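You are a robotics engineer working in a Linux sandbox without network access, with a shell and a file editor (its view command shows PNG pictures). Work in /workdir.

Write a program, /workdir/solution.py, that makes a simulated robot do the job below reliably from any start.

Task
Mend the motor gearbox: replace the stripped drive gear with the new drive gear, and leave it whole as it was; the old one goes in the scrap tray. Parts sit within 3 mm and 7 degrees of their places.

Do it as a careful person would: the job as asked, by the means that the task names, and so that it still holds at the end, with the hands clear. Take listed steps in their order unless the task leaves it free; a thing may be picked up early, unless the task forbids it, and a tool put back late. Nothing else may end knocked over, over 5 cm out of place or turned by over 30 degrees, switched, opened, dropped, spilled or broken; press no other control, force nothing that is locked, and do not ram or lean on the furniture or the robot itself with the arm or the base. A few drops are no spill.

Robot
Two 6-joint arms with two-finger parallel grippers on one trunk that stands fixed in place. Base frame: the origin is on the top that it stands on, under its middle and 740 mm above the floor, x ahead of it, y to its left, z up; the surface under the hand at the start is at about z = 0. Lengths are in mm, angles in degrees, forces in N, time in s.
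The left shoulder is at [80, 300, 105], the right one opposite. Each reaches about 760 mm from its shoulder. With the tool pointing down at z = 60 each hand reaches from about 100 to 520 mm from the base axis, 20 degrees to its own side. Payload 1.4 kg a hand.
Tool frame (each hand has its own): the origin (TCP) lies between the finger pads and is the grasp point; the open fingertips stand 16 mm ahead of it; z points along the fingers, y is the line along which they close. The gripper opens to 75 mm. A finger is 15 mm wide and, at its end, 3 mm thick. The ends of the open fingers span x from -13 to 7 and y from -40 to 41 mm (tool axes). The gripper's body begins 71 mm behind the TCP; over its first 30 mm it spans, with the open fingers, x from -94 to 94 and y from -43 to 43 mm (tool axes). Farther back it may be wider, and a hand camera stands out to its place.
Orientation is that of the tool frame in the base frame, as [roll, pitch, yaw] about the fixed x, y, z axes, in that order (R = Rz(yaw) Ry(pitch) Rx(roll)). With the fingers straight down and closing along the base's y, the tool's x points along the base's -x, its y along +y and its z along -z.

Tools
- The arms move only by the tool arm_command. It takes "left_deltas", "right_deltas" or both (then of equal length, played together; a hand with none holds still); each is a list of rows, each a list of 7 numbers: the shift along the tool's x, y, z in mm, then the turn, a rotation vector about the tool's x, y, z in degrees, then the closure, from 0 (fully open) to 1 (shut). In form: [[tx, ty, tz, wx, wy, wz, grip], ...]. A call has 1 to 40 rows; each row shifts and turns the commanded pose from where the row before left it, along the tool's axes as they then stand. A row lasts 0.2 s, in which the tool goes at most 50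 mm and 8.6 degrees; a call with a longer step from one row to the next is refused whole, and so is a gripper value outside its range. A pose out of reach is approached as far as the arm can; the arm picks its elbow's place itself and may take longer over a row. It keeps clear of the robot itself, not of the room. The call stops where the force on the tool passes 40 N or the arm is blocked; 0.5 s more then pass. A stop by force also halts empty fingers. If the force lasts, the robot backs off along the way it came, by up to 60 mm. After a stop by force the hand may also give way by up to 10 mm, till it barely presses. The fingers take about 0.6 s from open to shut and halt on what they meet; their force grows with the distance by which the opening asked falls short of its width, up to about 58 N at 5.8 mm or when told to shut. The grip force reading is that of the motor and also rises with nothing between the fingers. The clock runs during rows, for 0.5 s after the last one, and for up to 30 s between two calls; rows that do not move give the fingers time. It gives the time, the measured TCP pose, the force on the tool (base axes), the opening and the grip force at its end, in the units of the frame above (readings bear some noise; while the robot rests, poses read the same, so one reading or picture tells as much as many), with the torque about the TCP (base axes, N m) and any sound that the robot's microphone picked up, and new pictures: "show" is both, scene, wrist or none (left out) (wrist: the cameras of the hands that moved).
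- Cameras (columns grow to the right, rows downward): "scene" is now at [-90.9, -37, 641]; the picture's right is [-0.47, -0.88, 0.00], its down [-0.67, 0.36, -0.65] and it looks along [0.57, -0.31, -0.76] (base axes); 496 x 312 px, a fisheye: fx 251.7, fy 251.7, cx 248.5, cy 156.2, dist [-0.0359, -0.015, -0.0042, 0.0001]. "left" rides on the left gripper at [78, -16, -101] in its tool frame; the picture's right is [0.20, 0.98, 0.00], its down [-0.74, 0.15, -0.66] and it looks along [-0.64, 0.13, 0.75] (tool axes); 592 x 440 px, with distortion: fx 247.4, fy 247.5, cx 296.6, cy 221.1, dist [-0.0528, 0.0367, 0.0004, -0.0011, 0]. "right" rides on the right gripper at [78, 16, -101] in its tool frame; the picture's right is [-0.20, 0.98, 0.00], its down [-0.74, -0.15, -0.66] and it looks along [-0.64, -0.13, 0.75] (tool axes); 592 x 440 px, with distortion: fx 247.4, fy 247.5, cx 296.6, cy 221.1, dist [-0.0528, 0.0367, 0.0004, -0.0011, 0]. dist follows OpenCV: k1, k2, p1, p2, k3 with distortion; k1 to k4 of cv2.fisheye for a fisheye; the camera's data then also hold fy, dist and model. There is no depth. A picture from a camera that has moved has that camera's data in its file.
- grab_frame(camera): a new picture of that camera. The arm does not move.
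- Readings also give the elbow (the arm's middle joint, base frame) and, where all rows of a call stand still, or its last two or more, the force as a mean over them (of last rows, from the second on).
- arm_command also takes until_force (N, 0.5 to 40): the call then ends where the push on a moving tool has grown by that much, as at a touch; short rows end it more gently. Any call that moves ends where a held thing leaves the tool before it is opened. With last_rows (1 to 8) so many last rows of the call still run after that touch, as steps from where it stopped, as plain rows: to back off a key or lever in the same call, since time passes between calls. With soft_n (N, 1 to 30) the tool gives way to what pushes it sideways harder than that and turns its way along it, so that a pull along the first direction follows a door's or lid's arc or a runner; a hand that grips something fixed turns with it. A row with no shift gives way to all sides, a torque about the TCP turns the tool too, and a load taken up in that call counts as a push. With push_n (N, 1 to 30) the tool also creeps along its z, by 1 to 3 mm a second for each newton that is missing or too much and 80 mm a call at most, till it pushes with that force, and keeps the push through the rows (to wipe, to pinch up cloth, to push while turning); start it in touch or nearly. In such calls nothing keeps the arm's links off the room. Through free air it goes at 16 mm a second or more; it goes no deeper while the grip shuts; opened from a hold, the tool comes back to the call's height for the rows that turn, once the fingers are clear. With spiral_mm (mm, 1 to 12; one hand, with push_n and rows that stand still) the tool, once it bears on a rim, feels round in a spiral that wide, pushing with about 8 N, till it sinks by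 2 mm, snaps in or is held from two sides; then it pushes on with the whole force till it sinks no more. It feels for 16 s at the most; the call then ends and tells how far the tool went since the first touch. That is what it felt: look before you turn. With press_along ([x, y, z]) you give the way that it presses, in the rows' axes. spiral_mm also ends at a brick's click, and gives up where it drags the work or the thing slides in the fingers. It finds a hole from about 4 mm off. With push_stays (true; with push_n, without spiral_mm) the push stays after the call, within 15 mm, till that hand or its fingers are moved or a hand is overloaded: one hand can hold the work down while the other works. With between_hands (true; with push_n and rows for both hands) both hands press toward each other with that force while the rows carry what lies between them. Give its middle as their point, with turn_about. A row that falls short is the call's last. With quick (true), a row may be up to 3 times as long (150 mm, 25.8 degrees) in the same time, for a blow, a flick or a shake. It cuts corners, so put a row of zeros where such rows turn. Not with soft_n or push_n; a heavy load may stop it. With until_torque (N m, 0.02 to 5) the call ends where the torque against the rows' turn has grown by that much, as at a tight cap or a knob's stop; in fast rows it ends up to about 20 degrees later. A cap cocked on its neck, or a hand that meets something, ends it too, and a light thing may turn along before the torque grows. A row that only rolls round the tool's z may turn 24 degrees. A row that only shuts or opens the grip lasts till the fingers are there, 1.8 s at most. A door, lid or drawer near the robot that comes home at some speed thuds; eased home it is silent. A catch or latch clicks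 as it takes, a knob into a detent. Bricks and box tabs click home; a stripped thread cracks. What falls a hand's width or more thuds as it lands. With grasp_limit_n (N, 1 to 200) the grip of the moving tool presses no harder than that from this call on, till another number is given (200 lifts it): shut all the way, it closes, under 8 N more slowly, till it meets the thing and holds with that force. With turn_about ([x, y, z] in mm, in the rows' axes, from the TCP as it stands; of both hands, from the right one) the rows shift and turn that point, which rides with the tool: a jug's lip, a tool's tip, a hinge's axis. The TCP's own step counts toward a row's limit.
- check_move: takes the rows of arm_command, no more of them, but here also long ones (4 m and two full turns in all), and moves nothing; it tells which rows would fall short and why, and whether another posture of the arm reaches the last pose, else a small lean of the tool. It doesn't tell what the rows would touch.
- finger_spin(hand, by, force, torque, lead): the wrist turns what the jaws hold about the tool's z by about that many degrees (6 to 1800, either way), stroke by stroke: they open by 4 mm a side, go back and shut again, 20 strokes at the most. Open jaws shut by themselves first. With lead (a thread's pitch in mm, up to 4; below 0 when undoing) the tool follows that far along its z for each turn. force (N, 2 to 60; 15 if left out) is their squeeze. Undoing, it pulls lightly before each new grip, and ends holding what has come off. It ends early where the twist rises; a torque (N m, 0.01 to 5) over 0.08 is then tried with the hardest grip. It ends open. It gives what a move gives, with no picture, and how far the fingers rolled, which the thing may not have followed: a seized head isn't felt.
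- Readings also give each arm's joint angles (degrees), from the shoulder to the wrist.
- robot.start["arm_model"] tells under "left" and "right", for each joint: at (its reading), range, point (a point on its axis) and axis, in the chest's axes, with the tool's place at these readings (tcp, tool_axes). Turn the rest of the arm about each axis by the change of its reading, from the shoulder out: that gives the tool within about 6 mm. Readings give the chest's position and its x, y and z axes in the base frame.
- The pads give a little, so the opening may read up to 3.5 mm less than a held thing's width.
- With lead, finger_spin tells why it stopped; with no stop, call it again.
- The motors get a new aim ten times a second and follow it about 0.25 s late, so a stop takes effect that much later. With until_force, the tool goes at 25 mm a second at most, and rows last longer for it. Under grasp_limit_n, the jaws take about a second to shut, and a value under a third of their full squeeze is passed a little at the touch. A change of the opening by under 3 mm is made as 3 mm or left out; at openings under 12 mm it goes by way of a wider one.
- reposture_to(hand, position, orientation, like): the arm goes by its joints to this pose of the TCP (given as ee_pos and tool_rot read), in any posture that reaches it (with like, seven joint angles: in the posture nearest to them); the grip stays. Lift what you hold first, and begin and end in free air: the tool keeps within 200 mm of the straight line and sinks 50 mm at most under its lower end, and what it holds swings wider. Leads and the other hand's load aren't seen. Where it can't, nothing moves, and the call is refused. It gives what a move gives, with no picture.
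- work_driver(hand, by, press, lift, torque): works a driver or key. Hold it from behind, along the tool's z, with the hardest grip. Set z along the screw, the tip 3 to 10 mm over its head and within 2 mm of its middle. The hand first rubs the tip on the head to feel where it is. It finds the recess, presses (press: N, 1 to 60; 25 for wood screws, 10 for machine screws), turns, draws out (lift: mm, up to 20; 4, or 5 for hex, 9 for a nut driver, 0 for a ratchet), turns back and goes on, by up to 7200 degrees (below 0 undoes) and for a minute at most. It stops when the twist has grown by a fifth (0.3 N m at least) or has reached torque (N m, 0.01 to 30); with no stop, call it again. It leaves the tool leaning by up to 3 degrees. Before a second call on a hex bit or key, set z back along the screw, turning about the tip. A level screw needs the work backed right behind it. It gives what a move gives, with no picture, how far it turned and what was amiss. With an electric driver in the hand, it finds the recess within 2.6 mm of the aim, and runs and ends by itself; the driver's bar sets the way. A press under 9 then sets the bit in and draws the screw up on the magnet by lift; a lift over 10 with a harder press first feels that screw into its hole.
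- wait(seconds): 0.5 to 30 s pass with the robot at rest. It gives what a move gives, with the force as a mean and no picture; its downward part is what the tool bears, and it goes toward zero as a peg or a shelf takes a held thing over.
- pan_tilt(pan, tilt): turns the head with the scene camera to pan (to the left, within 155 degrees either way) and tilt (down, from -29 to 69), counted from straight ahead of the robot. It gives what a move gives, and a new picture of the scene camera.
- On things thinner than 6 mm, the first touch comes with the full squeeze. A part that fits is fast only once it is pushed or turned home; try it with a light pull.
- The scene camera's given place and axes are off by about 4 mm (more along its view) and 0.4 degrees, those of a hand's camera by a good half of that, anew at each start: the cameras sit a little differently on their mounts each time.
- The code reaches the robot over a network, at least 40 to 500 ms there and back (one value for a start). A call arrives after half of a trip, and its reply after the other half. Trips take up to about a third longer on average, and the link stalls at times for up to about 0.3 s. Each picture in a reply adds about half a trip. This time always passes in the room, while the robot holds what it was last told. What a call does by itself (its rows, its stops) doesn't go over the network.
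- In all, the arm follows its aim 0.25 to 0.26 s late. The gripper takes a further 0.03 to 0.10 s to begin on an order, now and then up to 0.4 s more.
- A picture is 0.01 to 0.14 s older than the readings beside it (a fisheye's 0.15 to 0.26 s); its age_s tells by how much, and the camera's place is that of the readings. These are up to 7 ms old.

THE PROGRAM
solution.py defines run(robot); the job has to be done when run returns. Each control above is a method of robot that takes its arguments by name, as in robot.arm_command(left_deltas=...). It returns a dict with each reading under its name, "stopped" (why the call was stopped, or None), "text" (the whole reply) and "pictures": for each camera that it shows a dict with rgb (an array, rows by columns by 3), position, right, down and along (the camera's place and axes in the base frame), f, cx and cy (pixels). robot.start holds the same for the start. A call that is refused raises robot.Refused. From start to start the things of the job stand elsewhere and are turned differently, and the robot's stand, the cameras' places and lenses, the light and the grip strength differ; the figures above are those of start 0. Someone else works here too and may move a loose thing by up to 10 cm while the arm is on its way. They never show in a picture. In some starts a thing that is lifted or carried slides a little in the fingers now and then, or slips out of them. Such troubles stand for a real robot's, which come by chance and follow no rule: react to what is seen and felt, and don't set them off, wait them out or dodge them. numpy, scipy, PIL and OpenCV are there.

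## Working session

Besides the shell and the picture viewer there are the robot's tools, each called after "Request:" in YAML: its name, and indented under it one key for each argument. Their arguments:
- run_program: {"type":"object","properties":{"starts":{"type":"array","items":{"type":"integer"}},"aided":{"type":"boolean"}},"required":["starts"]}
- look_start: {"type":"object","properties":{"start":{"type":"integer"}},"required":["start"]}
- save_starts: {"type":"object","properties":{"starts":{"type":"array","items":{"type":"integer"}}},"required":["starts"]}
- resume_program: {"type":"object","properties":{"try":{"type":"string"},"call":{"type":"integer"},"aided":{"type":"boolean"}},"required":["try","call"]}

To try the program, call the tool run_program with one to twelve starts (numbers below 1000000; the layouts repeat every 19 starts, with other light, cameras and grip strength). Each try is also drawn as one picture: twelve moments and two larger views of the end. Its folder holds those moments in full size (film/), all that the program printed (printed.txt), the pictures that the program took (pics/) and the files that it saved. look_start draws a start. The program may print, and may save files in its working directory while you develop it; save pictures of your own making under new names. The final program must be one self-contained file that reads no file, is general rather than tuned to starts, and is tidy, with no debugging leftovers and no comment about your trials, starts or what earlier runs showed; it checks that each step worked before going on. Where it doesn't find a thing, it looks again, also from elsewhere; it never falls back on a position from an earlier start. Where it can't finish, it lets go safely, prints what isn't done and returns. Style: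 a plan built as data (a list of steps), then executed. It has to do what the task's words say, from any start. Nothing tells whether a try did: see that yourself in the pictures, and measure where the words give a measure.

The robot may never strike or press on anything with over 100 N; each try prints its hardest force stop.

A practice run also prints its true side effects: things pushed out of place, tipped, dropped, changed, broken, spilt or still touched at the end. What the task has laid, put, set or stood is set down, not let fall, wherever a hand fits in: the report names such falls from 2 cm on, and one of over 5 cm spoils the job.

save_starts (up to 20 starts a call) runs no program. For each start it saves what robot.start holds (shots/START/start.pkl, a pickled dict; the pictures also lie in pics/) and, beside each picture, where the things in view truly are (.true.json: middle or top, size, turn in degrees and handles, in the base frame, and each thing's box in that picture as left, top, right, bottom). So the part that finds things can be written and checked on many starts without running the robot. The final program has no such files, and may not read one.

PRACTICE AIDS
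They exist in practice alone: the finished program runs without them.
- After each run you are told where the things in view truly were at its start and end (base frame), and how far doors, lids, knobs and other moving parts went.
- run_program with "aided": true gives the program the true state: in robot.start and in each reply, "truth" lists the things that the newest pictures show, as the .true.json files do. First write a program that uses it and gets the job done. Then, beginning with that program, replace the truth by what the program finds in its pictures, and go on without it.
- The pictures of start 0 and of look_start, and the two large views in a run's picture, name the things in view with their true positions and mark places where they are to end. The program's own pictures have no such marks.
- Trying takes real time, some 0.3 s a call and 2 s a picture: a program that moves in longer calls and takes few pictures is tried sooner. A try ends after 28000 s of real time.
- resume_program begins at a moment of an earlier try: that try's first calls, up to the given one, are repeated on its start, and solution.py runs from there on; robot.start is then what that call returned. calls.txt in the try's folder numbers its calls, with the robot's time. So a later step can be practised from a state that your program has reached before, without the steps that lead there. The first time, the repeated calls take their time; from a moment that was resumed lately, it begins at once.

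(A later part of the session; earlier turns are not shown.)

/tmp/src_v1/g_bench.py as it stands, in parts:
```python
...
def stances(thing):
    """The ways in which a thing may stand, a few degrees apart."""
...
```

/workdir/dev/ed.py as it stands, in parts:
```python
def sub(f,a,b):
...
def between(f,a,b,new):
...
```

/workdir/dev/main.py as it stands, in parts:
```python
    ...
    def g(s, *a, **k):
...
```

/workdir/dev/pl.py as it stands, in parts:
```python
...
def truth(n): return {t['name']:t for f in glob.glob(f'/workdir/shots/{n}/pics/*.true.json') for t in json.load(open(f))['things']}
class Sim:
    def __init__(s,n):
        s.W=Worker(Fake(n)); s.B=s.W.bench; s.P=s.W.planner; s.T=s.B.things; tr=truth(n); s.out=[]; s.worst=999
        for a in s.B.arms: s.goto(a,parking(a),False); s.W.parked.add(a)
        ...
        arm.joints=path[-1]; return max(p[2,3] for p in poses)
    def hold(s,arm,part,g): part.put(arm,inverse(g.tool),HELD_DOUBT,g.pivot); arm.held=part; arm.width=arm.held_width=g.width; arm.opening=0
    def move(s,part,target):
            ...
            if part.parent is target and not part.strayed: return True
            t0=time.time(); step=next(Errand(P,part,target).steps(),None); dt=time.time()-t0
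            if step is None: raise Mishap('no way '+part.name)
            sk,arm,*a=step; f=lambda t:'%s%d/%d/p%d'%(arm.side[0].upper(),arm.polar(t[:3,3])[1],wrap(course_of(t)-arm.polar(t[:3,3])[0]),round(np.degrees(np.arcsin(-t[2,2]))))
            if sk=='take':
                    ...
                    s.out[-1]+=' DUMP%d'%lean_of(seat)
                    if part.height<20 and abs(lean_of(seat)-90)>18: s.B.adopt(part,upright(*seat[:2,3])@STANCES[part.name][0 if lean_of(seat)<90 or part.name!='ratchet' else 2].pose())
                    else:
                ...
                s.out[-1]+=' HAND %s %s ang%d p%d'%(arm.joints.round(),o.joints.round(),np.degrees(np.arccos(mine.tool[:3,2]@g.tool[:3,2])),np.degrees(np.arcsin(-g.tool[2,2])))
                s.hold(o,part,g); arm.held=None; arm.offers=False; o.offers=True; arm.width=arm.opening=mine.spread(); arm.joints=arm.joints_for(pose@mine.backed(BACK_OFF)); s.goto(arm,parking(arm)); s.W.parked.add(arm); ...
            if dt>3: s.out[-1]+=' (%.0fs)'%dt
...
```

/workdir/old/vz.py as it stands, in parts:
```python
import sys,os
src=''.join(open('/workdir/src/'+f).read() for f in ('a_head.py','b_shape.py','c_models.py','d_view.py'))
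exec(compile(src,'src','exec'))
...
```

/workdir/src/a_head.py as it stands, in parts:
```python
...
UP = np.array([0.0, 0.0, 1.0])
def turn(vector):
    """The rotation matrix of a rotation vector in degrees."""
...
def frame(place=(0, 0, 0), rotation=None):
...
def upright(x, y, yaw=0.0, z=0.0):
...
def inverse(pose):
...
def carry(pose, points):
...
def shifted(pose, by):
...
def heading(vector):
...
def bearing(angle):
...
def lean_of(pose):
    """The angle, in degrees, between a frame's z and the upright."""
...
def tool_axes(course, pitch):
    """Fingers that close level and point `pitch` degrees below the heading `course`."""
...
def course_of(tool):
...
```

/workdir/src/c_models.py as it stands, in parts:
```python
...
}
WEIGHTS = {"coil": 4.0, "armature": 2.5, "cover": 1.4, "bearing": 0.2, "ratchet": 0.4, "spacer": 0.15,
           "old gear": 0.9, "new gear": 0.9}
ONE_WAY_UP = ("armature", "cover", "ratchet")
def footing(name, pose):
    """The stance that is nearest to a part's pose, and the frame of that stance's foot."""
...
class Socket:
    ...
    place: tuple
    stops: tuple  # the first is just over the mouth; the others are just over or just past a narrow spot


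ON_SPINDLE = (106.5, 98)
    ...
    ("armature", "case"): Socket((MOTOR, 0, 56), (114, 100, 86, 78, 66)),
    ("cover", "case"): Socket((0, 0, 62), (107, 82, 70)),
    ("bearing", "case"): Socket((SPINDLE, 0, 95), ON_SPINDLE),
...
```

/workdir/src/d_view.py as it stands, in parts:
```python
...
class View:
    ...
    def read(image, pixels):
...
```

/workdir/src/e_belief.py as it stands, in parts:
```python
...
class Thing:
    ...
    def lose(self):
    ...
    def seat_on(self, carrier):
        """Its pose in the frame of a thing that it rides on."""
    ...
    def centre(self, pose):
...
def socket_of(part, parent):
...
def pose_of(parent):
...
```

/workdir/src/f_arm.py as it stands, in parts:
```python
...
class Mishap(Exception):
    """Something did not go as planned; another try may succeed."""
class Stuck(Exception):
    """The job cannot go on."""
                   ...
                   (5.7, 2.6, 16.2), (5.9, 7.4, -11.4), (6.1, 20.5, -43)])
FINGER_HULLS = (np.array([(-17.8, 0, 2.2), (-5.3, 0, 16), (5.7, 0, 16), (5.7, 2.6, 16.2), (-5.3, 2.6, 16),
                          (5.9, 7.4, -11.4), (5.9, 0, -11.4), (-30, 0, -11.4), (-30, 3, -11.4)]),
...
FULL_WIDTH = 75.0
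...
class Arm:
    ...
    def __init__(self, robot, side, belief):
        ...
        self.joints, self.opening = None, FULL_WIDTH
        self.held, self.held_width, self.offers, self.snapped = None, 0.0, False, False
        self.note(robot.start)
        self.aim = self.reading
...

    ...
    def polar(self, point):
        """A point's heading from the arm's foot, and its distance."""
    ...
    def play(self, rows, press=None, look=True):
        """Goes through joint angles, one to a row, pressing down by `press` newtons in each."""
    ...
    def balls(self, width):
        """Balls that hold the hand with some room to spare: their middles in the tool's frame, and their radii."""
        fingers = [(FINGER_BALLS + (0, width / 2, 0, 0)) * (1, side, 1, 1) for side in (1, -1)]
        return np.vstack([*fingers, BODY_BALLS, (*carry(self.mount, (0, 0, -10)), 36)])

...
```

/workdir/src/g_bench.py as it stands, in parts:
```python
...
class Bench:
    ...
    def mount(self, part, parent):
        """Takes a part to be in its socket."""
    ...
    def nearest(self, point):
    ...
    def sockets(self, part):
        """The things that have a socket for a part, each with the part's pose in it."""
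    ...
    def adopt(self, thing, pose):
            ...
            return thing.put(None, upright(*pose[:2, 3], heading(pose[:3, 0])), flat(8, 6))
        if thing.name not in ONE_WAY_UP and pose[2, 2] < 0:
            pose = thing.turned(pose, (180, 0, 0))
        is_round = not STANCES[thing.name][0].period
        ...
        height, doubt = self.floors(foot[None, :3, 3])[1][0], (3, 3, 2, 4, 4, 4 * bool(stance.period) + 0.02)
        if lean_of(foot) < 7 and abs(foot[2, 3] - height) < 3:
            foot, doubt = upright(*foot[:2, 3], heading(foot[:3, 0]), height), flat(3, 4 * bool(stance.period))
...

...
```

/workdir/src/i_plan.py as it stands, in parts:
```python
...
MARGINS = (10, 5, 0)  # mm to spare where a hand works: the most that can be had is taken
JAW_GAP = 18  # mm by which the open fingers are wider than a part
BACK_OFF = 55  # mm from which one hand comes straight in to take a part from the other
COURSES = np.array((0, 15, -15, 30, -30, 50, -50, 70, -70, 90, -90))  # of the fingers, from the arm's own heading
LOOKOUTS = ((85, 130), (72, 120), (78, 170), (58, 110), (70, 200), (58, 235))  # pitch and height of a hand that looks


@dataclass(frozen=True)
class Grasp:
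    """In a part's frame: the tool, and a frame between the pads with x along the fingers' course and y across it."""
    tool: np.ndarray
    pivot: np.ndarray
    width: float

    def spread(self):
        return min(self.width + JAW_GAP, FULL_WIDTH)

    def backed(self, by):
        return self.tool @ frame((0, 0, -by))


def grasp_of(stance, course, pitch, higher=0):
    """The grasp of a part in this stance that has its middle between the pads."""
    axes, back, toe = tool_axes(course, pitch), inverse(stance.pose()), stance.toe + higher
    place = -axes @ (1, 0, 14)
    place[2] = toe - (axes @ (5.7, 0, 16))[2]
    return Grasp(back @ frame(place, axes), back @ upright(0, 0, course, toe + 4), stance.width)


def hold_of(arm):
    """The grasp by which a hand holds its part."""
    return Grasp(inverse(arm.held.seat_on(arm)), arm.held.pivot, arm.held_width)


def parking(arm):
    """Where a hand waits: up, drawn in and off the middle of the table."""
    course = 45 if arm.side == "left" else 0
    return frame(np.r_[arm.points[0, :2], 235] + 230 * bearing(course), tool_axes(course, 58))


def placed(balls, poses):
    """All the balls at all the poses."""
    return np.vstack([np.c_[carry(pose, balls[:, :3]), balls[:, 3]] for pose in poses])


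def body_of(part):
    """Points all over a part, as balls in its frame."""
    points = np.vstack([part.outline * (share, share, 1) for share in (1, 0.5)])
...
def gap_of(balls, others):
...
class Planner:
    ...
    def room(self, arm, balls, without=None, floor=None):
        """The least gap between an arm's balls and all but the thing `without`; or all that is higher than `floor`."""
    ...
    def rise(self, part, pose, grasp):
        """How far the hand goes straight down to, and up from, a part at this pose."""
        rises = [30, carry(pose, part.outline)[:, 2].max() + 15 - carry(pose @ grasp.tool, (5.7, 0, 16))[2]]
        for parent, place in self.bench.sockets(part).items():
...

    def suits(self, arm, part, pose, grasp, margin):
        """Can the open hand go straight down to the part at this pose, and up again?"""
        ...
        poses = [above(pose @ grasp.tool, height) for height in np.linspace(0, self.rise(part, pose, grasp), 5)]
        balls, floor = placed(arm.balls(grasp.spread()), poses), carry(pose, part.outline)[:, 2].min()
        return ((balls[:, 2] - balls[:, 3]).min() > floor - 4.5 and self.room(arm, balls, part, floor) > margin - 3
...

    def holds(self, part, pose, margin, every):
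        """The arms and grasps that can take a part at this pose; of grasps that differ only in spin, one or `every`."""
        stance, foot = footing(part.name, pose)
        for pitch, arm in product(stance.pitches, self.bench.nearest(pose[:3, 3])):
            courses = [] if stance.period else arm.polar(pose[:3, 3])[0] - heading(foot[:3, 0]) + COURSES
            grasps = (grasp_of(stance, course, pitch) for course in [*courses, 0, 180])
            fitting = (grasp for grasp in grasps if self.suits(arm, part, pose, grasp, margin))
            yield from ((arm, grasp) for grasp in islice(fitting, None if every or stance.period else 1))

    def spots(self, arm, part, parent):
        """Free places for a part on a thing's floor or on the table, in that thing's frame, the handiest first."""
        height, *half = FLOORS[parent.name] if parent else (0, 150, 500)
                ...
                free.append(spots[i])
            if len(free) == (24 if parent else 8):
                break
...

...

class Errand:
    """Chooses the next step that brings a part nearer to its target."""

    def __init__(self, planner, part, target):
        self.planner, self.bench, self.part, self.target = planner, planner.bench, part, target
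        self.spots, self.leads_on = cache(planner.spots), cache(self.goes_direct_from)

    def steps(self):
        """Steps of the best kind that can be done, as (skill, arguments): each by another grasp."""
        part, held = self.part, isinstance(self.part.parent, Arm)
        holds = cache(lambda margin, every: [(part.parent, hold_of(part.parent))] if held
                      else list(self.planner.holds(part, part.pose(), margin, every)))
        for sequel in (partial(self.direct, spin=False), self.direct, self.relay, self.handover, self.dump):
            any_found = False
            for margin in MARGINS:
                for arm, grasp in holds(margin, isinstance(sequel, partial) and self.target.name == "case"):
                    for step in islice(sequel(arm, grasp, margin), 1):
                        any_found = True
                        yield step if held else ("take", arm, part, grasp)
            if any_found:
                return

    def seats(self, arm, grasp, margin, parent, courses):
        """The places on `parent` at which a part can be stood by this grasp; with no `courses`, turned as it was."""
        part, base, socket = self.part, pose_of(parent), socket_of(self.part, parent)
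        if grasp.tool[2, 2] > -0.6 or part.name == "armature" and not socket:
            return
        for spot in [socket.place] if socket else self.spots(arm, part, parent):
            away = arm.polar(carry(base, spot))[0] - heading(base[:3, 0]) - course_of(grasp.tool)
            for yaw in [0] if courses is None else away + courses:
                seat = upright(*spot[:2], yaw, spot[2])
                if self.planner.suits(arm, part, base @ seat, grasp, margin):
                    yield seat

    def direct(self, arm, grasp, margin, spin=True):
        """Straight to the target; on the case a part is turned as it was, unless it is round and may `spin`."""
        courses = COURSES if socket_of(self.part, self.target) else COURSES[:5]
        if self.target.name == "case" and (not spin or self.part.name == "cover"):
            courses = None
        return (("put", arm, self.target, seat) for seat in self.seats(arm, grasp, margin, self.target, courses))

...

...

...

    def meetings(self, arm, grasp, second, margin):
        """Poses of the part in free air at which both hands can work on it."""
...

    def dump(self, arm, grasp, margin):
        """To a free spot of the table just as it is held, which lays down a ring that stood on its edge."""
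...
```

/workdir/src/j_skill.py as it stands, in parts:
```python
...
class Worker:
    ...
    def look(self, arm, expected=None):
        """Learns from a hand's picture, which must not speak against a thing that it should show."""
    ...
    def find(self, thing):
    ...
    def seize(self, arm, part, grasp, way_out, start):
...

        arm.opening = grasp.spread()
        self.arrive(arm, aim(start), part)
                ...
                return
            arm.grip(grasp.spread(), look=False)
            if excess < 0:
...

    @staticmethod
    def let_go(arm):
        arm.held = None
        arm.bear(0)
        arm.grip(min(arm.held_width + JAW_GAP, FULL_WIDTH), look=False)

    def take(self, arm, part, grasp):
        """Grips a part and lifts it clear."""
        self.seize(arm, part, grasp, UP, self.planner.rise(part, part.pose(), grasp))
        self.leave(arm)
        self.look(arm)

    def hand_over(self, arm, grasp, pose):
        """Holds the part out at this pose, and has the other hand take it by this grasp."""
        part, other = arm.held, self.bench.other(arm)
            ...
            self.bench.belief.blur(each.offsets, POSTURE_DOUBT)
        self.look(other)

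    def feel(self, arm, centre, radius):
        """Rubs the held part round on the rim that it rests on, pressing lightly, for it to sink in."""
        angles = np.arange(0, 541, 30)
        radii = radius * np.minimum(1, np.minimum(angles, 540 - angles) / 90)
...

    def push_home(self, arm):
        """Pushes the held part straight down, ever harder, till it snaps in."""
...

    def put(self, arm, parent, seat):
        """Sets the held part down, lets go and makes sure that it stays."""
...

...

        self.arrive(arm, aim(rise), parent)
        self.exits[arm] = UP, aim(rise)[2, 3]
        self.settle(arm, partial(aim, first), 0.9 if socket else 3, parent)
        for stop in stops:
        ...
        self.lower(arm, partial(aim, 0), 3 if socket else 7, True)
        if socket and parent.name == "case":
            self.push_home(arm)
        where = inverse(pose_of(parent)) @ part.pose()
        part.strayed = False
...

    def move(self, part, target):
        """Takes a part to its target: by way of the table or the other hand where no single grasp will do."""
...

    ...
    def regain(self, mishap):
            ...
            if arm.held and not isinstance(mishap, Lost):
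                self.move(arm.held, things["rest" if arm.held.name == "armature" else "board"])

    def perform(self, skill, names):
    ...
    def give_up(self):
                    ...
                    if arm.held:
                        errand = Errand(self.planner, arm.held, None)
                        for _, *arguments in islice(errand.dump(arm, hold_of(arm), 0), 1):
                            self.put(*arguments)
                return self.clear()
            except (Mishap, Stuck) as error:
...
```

```bash
cd /workdir/dev && cp -r ../src /tmp/src_v2 && python - <<'EOF'
from ed import *
between('c_models.py','@dataclass(frozen=True)\nclass Stance','WEIGHTS =','''@dataclass(frozen=True)
class Grip:
    width: float
    toe: float  # the height of the fingertips over the face that the part rests on
    along: float = 0.0  # and their distance from its foot


@dataclass(frozen=True)
class Stance:
    """A way in which a part rests on a level face, and how it is gripped then."""
    grips: tuple  # the best first
    pitches: tuple  # of the fingers, the best first
    period: int = 0  # the turn about the upright after which it looks the same; nought if it is round
    tipped: tuple = (0, 0, 0)  # its turn from upright
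    foot: tuple = (0, 0, 0)  # the point of it that lies on that face

    def pose(self):
        return frame(rotation=turn(self.tipped)) @ frame(-np.array(self.foot))


RING_PITCHES, FALLEN_PITCHES = (80, 72, 64, 58, 88), (75, 60, 90, 50, 44, 105)


def lying(width, level, *grips, period=180):
    """The stance of a round part on its side, gripped at this level of its axis or else by the further grips."""
    return Stance((Grip(width, width / 2 - 7), *grips), FALLEN_PITCHES, period, (0, 90, 0), (width / 2, 0, level))


def ring(width, height):
    return Stance((Grip(width, height - 5.5), Grip(width, height - 3.5)), RING_PITCHES), lying(width, height / 2)


STANCES = {  # the first of each is upright
    "coil": (Stance((Grip(54.3, 20), Grip(54.3, 30)), (56, 52)), lying(54.3, 24)),
    "armature": (Stance((Grip(34.1, 76),), (60, 56, 52)),
                 lying(34.1, 80, Grip(34.1, 13, 16), Grip(21.5, 12, 38), Grip(9.5, 12, -38), period=360)),
    "cover": (Stance((Grip(55.5, 10), Grip(55.5, 29), Grip(55.5, 24, 11), Grip(55.5, 24, -11)), (75, 82, 68, 88, 60), 180),
              Stance((Grip(55.5, 32),), FALLEN_PITCHES, 180, (180, 0, 0), (0, 0, 47.5)),
              *(Stance(tuple(Grip(47.5, 36, along) for along in (0, 20, -20)), FALLEN_PITCHES, 180,
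                       (90 * side, 0, 0), (0, -28.1 * side, 23.75)) for side in (1, -1))),
    "bearing": ring(25.5, 8.2),
    "ratchet": (*ring(31.5, 7.5), Stance((Grip(31.5, 2),), RING_PITCHES, 0, (180, 0, 0), (0, 0, 7.5))),
    "spacer": ring(19.7, 7.2),
    "old gear": ring(42.3, 7.5),
    "new gear": ring(42.3, 7.5),
}
''')
sub('c_models.py','''or just past a narrow spot
''','''or just past a narrow spot
    snaps: bool = False
''')
sub('c_models.py','(107, 82, 70))','(107, 82, 70), snaps=True)')
sub('f_arm.py','(0, 0, -10)), 36)','(0, 0, -12)), 27)')
sub('f_arm.py','''        self.held, self.held_width, self.offers, self.snapped = None, 0.0, False, False
''','''        self.held, self.held_width, self.spread = None, 0.0, FULL_WIDTH  # and the opening that lets it go
        self.offers, self.snapped = False, False
''')

between('i_plan.py','JAW_GAP = 18','LOOKOUTS =','''JAW_GAPS = 18, 10  # mm by which the open fingers are wider than a part, and that in a cramped place
BACK_OFF = 55  # mm from which one hand comes straight in to take a part from the other
COURSES = np.outer((0, 15, 30, 50, 70, 90, 100, 108), (1, -1)).ravel()[1:]  # of the fingers, from the arm's own heading
ATTITUDES = [*((0, pitch) for pitch in (44, 52, 70, 88)), *product((95, -95), (100, 112, 124))]  # course and pitch
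''')
between('i_plan.py','@dataclass(frozen=True)\nclass Grasp','def parking','''@dataclass(frozen=True)
class Grasp:
    """In a part's frame: the tool, and a frame between the pads with x along the fingers' course and y across it."""
    tool: np.ndarray
    pivot: np.ndarray
    width: float
    spread: float

    def backed(self, by):
        return self.tool @ frame((0, 0, -by))


def grasp_of(stance, grip, course, pitch, gap=JAW_GAPS[0]):
    axes, back = tool_axes(course, pitch), inverse(stance.pose()) @ frame((grip.along, 0, 0))
    place = -axes @ (1, 0, 14)
    place[2] = grip.toe - min(axes[2] @ (x, 0, 16) for x in FINGERTIP)
    return Grasp(back @ frame(place, axes), back @ upright(0, 0, course, grip.toe + 4), grip.width,
                 min(grip.width + gap, FULL_WIDTH))


def hold_of(arm):
    """The grasp by which a hand holds its part."""
    return Grasp(inverse(arm.held.seat_on(arm)), arm.held.pivot, arm.held_width, arm.spread)


def toe_of(tool):
    """The height of the fingertips."""
    return min(carry(tool, (x, 0, 16))[2] for x in FINGERTIP)


''')
sub('f_arm.py','FINGER_HULLS =','FINGERTIP = -5.3, 5.7  # its ends along the tool\'s x\nFINGER_HULLS =')
sub('i_plan.py','carry(pose @ grasp.tool, (5.7, 0, 16))[2]]','toe_of(pose @ grasp.tool)]')
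sub('i_plan.py','balls, floor = placed(arm.balls(grasp.spread()), poses)','balls, floor = placed(arm.balls(grasp.spread), poses)')
between('i_plan.py','    def holds(self','    def spots(self','''    def holds(self, part, pose, margin, every):
        """The arms and grasps that can take a part at this pose; of grasps that differ only in spin, one or `every`."""
        stance, foot = footing(part.name, pose)
        grips = stance.grips if margin == 0 or stance is not STANCES[part.name][0] else stance.grips[:1]
        for grip, pitch, arm in product(grips, stance.pitches, self.bench.nearest(pose[:3, 3])):
            courses = [] if stance.period else arm.polar(pose[:3, 3])[0] - heading(foot[:3, 0]) + COURSES
            grasps = (grasp_of(stance, grip, course, pitch, JAW_GAPS[margin == 0]) for course in [*courses, 0, 180])
            fitting = (grasp for grasp in grasps if self.suits(arm, part, pose, grasp, margin))
            yield from ((arm, grasp) for grasp in islice(fitting, None if every or stance.period else 1))

''')
sub('i_plan.py','(24 if parent else 8)','(36 if parent else 12)')
between('i_plan.py','class Errand:','    def meetings(','''class Errand:
    """Chooses the next step that brings a part nearer to its target."""

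    def __init__(self, planner, part, target):
        self.planner, self.bench, self.part, self.target = planner, planner.bench, part, target
        self.stances, self.board = STANCES[part.name], planner.bench.things["board"]
        self.spots, self.finals = cache(planner.spots), cache(self.grasps_that_finish)

    def steps(self):
        """Steps of the best kind that can be done, as (skill, arguments): each by another grasp."""
        part, held = self.part, isinstance(self.part.parent, Arm)
        holds = cache(lambda margin, every: [(part.parent, hold_of(part.parent))] if held
                      else list(self.planner.holds(part, part.pose(), margin, every)))
        for sequel in (self.as_it_was, self.direct, self.relay, self.tip_over, self.turn_over):
            any_found = False
            for margin in MARGINS:
                for arm, grasp in holds(margin, sequel == self.turn_over or sequel == self.as_it_was and self.keeps_spin()):
                    for step in islice(sequel(arm, grasp, margin), 1):
                        any_found = True
                        yield step if held else ("take", arm, part, grasp)
            if any_found:
                return

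    def keeps_spin(self):
        return self.target.name == "case"

    def puts(self, arm, grasp, margin, parent, courses, stance=None):
        """The ways to put the part on `parent` by this grasp; with no `courses`, turned as it was."""
        part, base, socket, stance = self.part, pose_of(parent), socket_of(self.part, parent), stance or self.stances[0]
        tool = stance.pose() @ grasp.tool
        if tool[2, 2] > -0.6 or part.name == "armature" and (stance is self.stances[0]) != bool(socket):
            return
        for spot in [socket.place] if socket else self.spots(arm, part, parent):
            away = arm.polar(carry(base, spot))[0] - heading(base[:3, 0]) - course_of(tool)
            for yaw in [0] if courses is None else away + courses:
                seat = upright(*spot[:2], yaw, spot[2]) @ stance.pose()
                if self.planner.suits(arm, part, base @ seat, grasp, margin) and (
                        socket or self.planner.room(arm, placed(body_of(part), [base @ seat]), part, spot[2]) > 10):
                    yield "put", arm, parent, seat

    def as_it_was(self, arm, grasp, margin):
        """Straight to the target: on the case turned as it was, elsewhere with the hand turned but little."""
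        return self.puts(arm, grasp, margin, self.target, None if self.keeps_spin() else COURSES[:7]) if margin else ()

    def direct(self, arm, grasp, margin):
        """Straight to the target, with any spin that makes no difference."""
        return self.puts(arm, grasp, margin, self.target, None if self.keeps_spin() and self.stances[0].period else COURSES)

    def grasps_that_finish(self, stance):
        """The arms and grasps by which the part can go straight to the target from this stance."""
        grasps = [grasp_of(stance, stance.grips[0], course, pitch)
                  for pitch in stance.pitches for course in ((0, 180) if stance.period else (0,))]
        return [(arm, grasp) for arm, grasp in product(self.bench.arms, grasps) if any(self.direct(arm, grasp, 3))]

    def leads_on(self, stance, pose):
        for arm, grasp in self.finals(stance):
            spins = [0] if stance.period else arm.polar(pose[:3, 3])[0] - heading(pose[:3, 0]) + COURSES[:5]
            if any(self.planner.suits(arm, self.part, pose @ upright(0, 0, spin), grasp, 5) for spin in spins):
                return True
        return False

    def relay(self, arm, grasp, margin):
        """To a place from which the other hand or another grasp can take it on."""
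        parents = [thing for thing in self.bench.sockets(self.part) if thing is not self.target and self.part.name == "armature"]
        for stance, parent in product(self.stances[:1 + (self.part.height > 50)], [*parents, None, self.board]):
            for step in self.puts(arm, grasp, margin, parent, COURSES, stance) if self.finals(stance) else ():
                if self.leads_on(stance, pose_of(parent) @ step[-1]):
                    yield step

    def lay(self, arm, grasp, margin):
        """To a free spot of the table, as low as the hand can get it; what leans will then lie down."""
        seats = []
        for (course, pitch), spot in product(ATTITUDES, self.spots(arm, self.part, None)):
            pose = frame(rotation=tool_axes(arm.polar(spot)[0] + course, pitch)) @ inverse(grasp.tool)
            lowest = min(carry(pose, self.part.outline)[:, 2].min(), toe_of(pose @ grasp.tool) - 1.5)
            seats.append(shifted(pose, spot - (*self.part.centre(pose)[:2], lowest)))
        for seat in sorted(seats, key=lambda seat: round(self.part.centre(seat)[2])):
            if self.planner.suits(arm, self.part, seat, grasp, margin):
                yield "put", arm, None, seat

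    def tip_over(self, arm, grasp, margin):
        """Down so that it tips upright, if this grasp cannot stand it so."""
        if self.part.name == "armature" or any(self.puts(arm, grasp, margin, None, COURSES[:5])):
            return ()
        return (step for step in self.lay(arm, grasp, margin) if lean_of(step[-1]) < (55 if self.part.height < 20 else 30))

    def asides(self, arm, grasp):
        """The ways to put the held part out of the way: in a socket off the case, standing free, or as it will lie."""
        parents = [*(thing for thing in self.bench.sockets(self.part) if thing.name != "case"), self.board, None]
        for margin, parent in product(MARGINS, parents):
            yield from self.puts(arm, grasp, margin, parent, COURSES)
        yield from self.lay(arm, grasp, 0)

    def turn_over(self, arm, grasp, margin):
        """To the other hand, which takes it by a grasp that can stand it upright."""
        other, stance = self.bench.other(arm), self.stances[0]
        if self.part.name == "armature" or grasp.tool[2, 2] < -0.75:
            return
        mine = np.vstack([placed(arm.balls(grasp.width), [grasp.tool]),
                          placed(arm.balls(grasp.spread), [grasp.backed(by) for by in (0, 15, 30)])])
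        seconds = []
        for grip, course, pitch in product(stance.grips, range(0, 360, stance.period or 30), {*stance.pitches, 52}):
            second = grasp_of(stance, grip, course, pitch)
            sight_line = np.linspace(carry(second.tool, other.mount[:3, 3]), second.pivot[:3, 3], 8)[:-2]
            theirs = np.vstack([placed(other.balls(second.width), [second.tool]), np.c_[sight_line, np.full(6, 4)],
                                placed(other.balls(second.spread), [second.backed(by) for by in (0, 15, 30)])])
            seconds.append((min(gap_of(mine, theirs), 12) - 0.5 * stance.grips.index(grip), second))
        for gap, second in sorted(seconds, key=lambda pair: -pair[0])[:12]:
            if gap > margin / 2 - 1:
                yield from (("hand_over", arm, second, pose) for pose in self.meetings(arm, grasp, second, margin))

''')
between('i_plan.py','    def dump(self',None,'')
sub('g_bench.py','abs(foot[2, 3] - height) < 3:','foot[2, 3] < height + 3:')
sub('g_bench.py','''        if thing.name not in ONE_WAY_UP and pose[2, 2] < 0:
''','''        outward = bearing(self.nearest(pose[:3, 3])[0].polar(pose[:3, 3])[0])
        if thing.name not in ONE_WAY_UP and pose[:3, 2] @ (UP - 0.4 * outward) < 0:
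''')

sub('j_skill.py','arm.opening = grasp.spread()','arm.opening = arm.spread = grasp.spread')
sub('j_skill.py','arm.grip(grasp.spread(), look=False)','arm.grip(arm.spread, look=False)')
sub('j_skill.py','arm.grip(min(arm.held_width + JAW_GAP, FULL_WIDTH), look=False)','arm.grip(arm.spread, look=False)')
sub('j_skill.py','''"""Holds the part out at this pose, and has the other hand take it by this grasp."""''','''"""Holds the part out at this pose; the other hand takes it by this grasp and stands it upright."""''')
sub('j_skill.py','''        self.look(other)
''','''        self.look(other)
        self.set_aside(other)
        part.lose()
        self.find(part)
''')
between('j_skill.py','    def push_home(self','    def put(self','''    @staticmethod
    def snap_in(arm):
        """Pushes the held part straight down, ever harder, till it is heard to snap in."""
        joints, press = arm.joints, 6
        while not arm.snapped and arm.force[2] < 32 and press < 46:
            press += 4
            arm.play([joints] * 3, press=(press - 2, press, press), look=False)
        arm.play([joints] * 8, press=np.linspace(press, 3, 8), look=False)
        if not arm.snapped:
            raise Mishap(f"the {arm.held.name} does not snap in")

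''')
sub('j_skill.py','''        if socket and parent.name == "case":
            self.push_home(arm)
''','''        if socket and socket.snaps:
            self.snap_in(arm)
''')
sub('j_skill.py','''        self.exits[arm] = UP, aim(rise)[2, 3]
''','''        self.exits[arm], arm.snapped = (UP, aim(rise)[2, 3]), False
''')
sub('j_skill.py','''    def move(self, part, target):''','''    def set_aside(self, arm):
        for _, *arguments in Errand(self.planner, arm.held, None).asides(arm, hold_of(arm)):
            return self.put(*arguments)
        raise Stuck(f"there is no place for the {arm.held.name}")

    def move(self, part, target):''')
sub('j_skill.py','''                self.move(arm.held, things["rest" if arm.held.name == "armature" else "board"])
''','''                self.set_aside(arm)
''')
sub('j_skill.py','''                        errand = Errand(self.planner, arm.held, None)
                        for _, *arguments in islice(errand.dump(arm, hold_of(arm), 0), 1):
                            self.put(*arguments)
''','''                        self.set_aside(arm)
''')
s=open('/workdir/dev/pl.py').read()
s=s.replace('.spread()','.spread').replace("arm.held=part; arm.width","arm.held=part; arm.spread=g.spread; arm.width")
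s=s.replace("t0=time.time(); step=next(Errand(P,part,target).steps(),None); dt","t0=time.time(); step=next(Errand(P,part,None).asides(part.parent,hold_of(part.parent)) if s.handed else Errand(P,part,target).steps(),None); s.handed=False; dt")
s=s.replace("class Sim:\n","class Sim:\n    handed=False\n").replace("s.hold(o,part,g); arm.held=None;","s.handed=True; s.hold(o,part,g); arm.held=None;")
s=s.replace("round(np.degrees(np.arcsin(-t[2,2]))))","round(np.degrees(np.arctan2(-t[2,2],-t[2,0]))))")
s=s.replace("if part.height<20 and abs(lean_of(seat)-90)>18:","if part.height<60 and abs(lean_of(seat)-90)>18:")
open('/workdir/dev/pl.py','w').write(s)
EOF
export OMP_NUM_THREADS=1; (python pr.py 0 1 2 3 4 5 > /tmp/p1.txt 2>&1 & python pr.py 6 7 8 9 10 11 12 13 14 15 > /tmp/p2.txt 2>&1; wait); cat /tmp/p1.txt /tmp/p2.txt | cut -c1-330
```

```text
Still running in the background as job /tmp/bash_jobs.1000/3aa6e93bbec9 (pid 6170).
```

```bash
cd /workdir; ls; ls /tmp/bash_jobs.1000/3aa6e93bbec9; cat /tmp/bash_jobs.1000/3aa6e93bbec9/rc; echo ---; cat /tmp/p1.txt | tail -80; echo ---; cat /tmp/p2.txt | tail -80; ps aux | grep python | head; wc -l src/*
```

```text
__pycache__
dev
old
pics
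runs
shots
solution.py
src
start0
pid
stderr
stdout
waiter
---
0 1 armature -> rest [403. 340.  17.] 90 16s  | armat L350/53/p75 (4s)>L332/108/p75 z170 VIA table DUMP90 | armat L329/-73/p50 (3s)>L261/-106/p140 z184
0 2 cover -> board [449. 386.  28.] 90 76s  | cover L374/35/p50 (61s) HAND [ 54. -30. 126.  25.  87. -84.] [ 31.   4.  91.  51.  38. -17.] ang113 p52 (8s)>R313/0/p52 z228 VIA table | cover L332/-50/p88>L225/-49/p88 z143
0 3 bearing -> board [446.  90.   4.] 0 6s  | beari L436/30/p72 (4s)>L248/0/p72 z96
0 5 spacer -> board [338. 261.   4.] 0 5s  | space L280/-90/p80>L307/-30/p80 z183
0 6 old gear -> tray [290. -60.  12.] 19 2s  | old g R328/-2/p69>R224/0/p80 z96
0 5 spacer -> case [338. 261.   4.] 0 5s  | space L280/70/p80>L350/-59/p80 z157
0 3 bearing -> case [446.  90.   4.] 0 9s  | beari L436/30/p72 (7s)>L348/-28/p72 z158
0 2 cover -> case [449. 386.  28.] 90 64s  | cover L374/35/p50 (56s) HAND [ 54. -30. 126.  25.  87. -84.] [ 31.   4.  91.  51.  38. -17.] ang113 p52 (4s)>R313/0/p52 z228 VIA table | cover L330/-51/p75>L359/-39/p75 z154
0 1 armature -> case [403. 340.  17.] 90 8s  | FAIL no way armature
1 7 coil -> board [275. 495.  35.] 0 1s  | coil L283/0/p56>L279/0/p56 z92
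1 8 armature -> rest [375. 213.  17.] 90 15s  | armat L309/29/p50 (4s)>L317/-106/p140 z177
1 9 cover -> board [606. 501.  28.] 90 39s  | cover L564/-56/p44 (19s) HAND [ 55. -31. 128.  23.  87. -86.] [ 31.   3.  92.  50.  37. -22.] ang116 p52 (9s)>R313/0/p52 z228 VIA table | cover L330/-51/p75>L261/-15/p75 z156
1 11 ratchet -> board [444. 270.   4.] 180 84s  | ratch L385/-69/p88 (69s) HAND [ 30. -23. 135. -22.  43.  16.] [ 25. -13. 139. -36.  39.  94.] ang153 p64 (7s)>R326/0/p64 z269 VIA table | ratch L330/0/p80>L349/0/p80 z197
1 12 spacer -> board [367. 242.   4.] 0 4s  | space L311/-15/p80>L231/30/p80 z141
1 13 old gear -> tray [405.  16.   5.] 0 2s  | old g R466/50/p80>R296/0/p80 z77
1 14 new gear -> case [362.  21.  17.] 32 2s  | new g R433/21/p44>R523/5/p64 z153
1 12 spacer -> case [367. 242.   4.] 0 4s  | space L311/-30/p80>L359/84/p80 z155
1 11 ratchet -> case [444. 270.   4.] 180 79s  | ratch L385/-69/p88 (66s) HAND [ 30. -23. 135. -22.  43.  16.] [ 25. -13. 139. -36.  39.  94.] ang153 p64 (5s)>R326/0/p64 z269 VIA table | ratch L330/50/p80>L359/-87/p80 z155
1 9 cover -> case [606. 501.  28.] 90 26s  | cover L564/-56/p44 (14s) HAND [ 55. -31. 128.  23.  87. -86.] [ 31.   3.  92.  50.  37. -22.] ang116 p52 (4s)>R313/0/p52 z228 VIA table | cover L330/-51/p75>L367/-36/p75 z154
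1 8 armature -> case [375. 213.  17.] 90 15s  | armat L309/29/p50 (8s)>L377/106/p140 z244
1 7 coil -> case [275. 495.  35.] 0 6s  | coil L290/-91/p56>L375/44/p56 z256
2 15 coil -> board [306. 446.  35.] 0 1s  | coil L279/-15/p56>L287/0/p56 z92
2 16 armature -> rest [114. 181.  17.] 90 4s  | FAIL the right hand has no clear way to [113. 164.  66.]
---
6 47 coil -> board [323. 450.  35.] 0 1s  | coil L295/0/p56>L289/0/p56 z92
6 48 armature -> rest [403. 320.  26.] 90 7s  | <room 1 ends 99 1> | armat L289/-24/p44 | <room 0 ends 0 14>>L329/106/p134 z223
6 49 cover -> board [280. 322.  37.] 90 97s  | cover L204/56/p50 (74s) HAND [ 54. -30. 126.  25.  87. -84.] [ 31.   4.  91.  51.  38. -17.] ang113 p52 (10s)>R282/0/p52 z228 VIA table | cover L376/-55/p88 (6s)>L287/-69/p88 z156
6 49 cover -> case [280. 322.  37.] 90 85s  | cover L204/56/p50 (72s) HAND [ 54. -30. 126.  25.  87. -84.] [ 31.   4.  91.  51.  38. -17.] ang113 p52 (5s)>R282/0/p52 z228 VIA table | cover L376/-55/p88>L319/101/p88 z169
6 48 armature -> case [403. 320.  26.] 90 11s  | <room 1 ends 99 1> | armat L289/-24/p44 | <room 0 ends 0 14>>L329/106/p134 z223 VIA rest | armat L326/0/p60>L316/-3/p60 z239
6 47 coil -> case [323. 450.  35.] 0 6s  | coil L297/-51/p56>L316/31/p56 z256
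7 50 coil -> board [263. 507.  35.] 0 1s  | coil L282/0/p56>L285/0/p56 z92
7 51 armature -> rest [251. 233.  17.] 90 14s  | armat L233/1/p105>L361/63/p105 z186 VIA table DUMP90 | armat L342/71/p50 (3s)>L328/-106/p140 z178
7 52 cover -> board [307. 383.  33.] 0 2s  | cover L255/-20/p60>L283/0/p60 z177
7 53 bearing -> board [498. 406.   4.] 0 5s  | beari L448/-70/p58>L239/30/p58 z151
7 54 ratchet -> board [296. 212.  23.] 172 101s  | ratch L254/0/p94 (88s) HAND [ 30. -24. 135. -21.  44.   8.] [ 25. -13. 139. -36.  38.  95.] ang153 p64 (6s)>R326/0/p64 z269 VIA table | ratch L328/0/p72>L234/30/p72 z111
7 55 spacer -> board [343. 260.   4.] 0 4s  | space L285/-50/p80>L255/50/p80 z124
7 56 old gear -> tray [324. -44.   5.] 0 2s  | old g R368/108/p80>R292/0/p80 z81
7 57 new gear -> case [333.  46.   5.] 0 4s  | new g L371/0/p80>L225/-99/p80 z165
7 55 spacer -> case [343. 260.   4.] 0 2s  | space L285/-50/p80>L223/-29/p80 z154
7 54 ratchet -> case [296. 212.  23.] 172 95s  | ratch L254/0/p94 (85s) HAND [ 30. -24. 135. -21.  44.   8.] [ 25. -13. 139. -36.  38.  95.] ang153 p64 (5s)>R326/0/p64 z269 VIA table | ratch L330/0/p80>L223/43/p80 z158
7 53 bearing -> case [498. 406.   4.] 0 4s  | beari L450/89/p88>L225/-10/p88 z164
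7 52 cover -> case [307. 383.  33.] 0 2s  | cover L255/-20/p60>L227/-66/p60 z177
7 51 armature -> case [251. 233.  17.] 90 3s  | FAIL no way armature
7 50 coil -> case [263. 507.  35.] 0 5s  | coil L287/71/p56>L229/-24/p56 z256
8 58 coil -> board [389. 324.  35.] 0 2s  | coil L322/0/p56>L281/0/p56 z137
8 59 armature -> rest [372. 305.  26.] 90 8s  | armat L293/-21/p50 (4s)>L326/-106/p140 z193
agent     6205  0.0  0.0   4320  2644 ?        S    20:50   0:00 grep python
  114 src/a_head.py
  114 src/b_shape.py
  123 src/c_models.py
  216 src/d_view.py
  111 src/e_belief.py
  283 src/f_arm.py
  153 src/g_bench.py
  160 src/h_search.py
  318 src/i_plan.py
  355 src/j_skill.py
   36 src/k_run.py
 1983 totalcat: /tmp/bash_jobs.1000/3aa6e93bbec9/rc: No such file or directory
```

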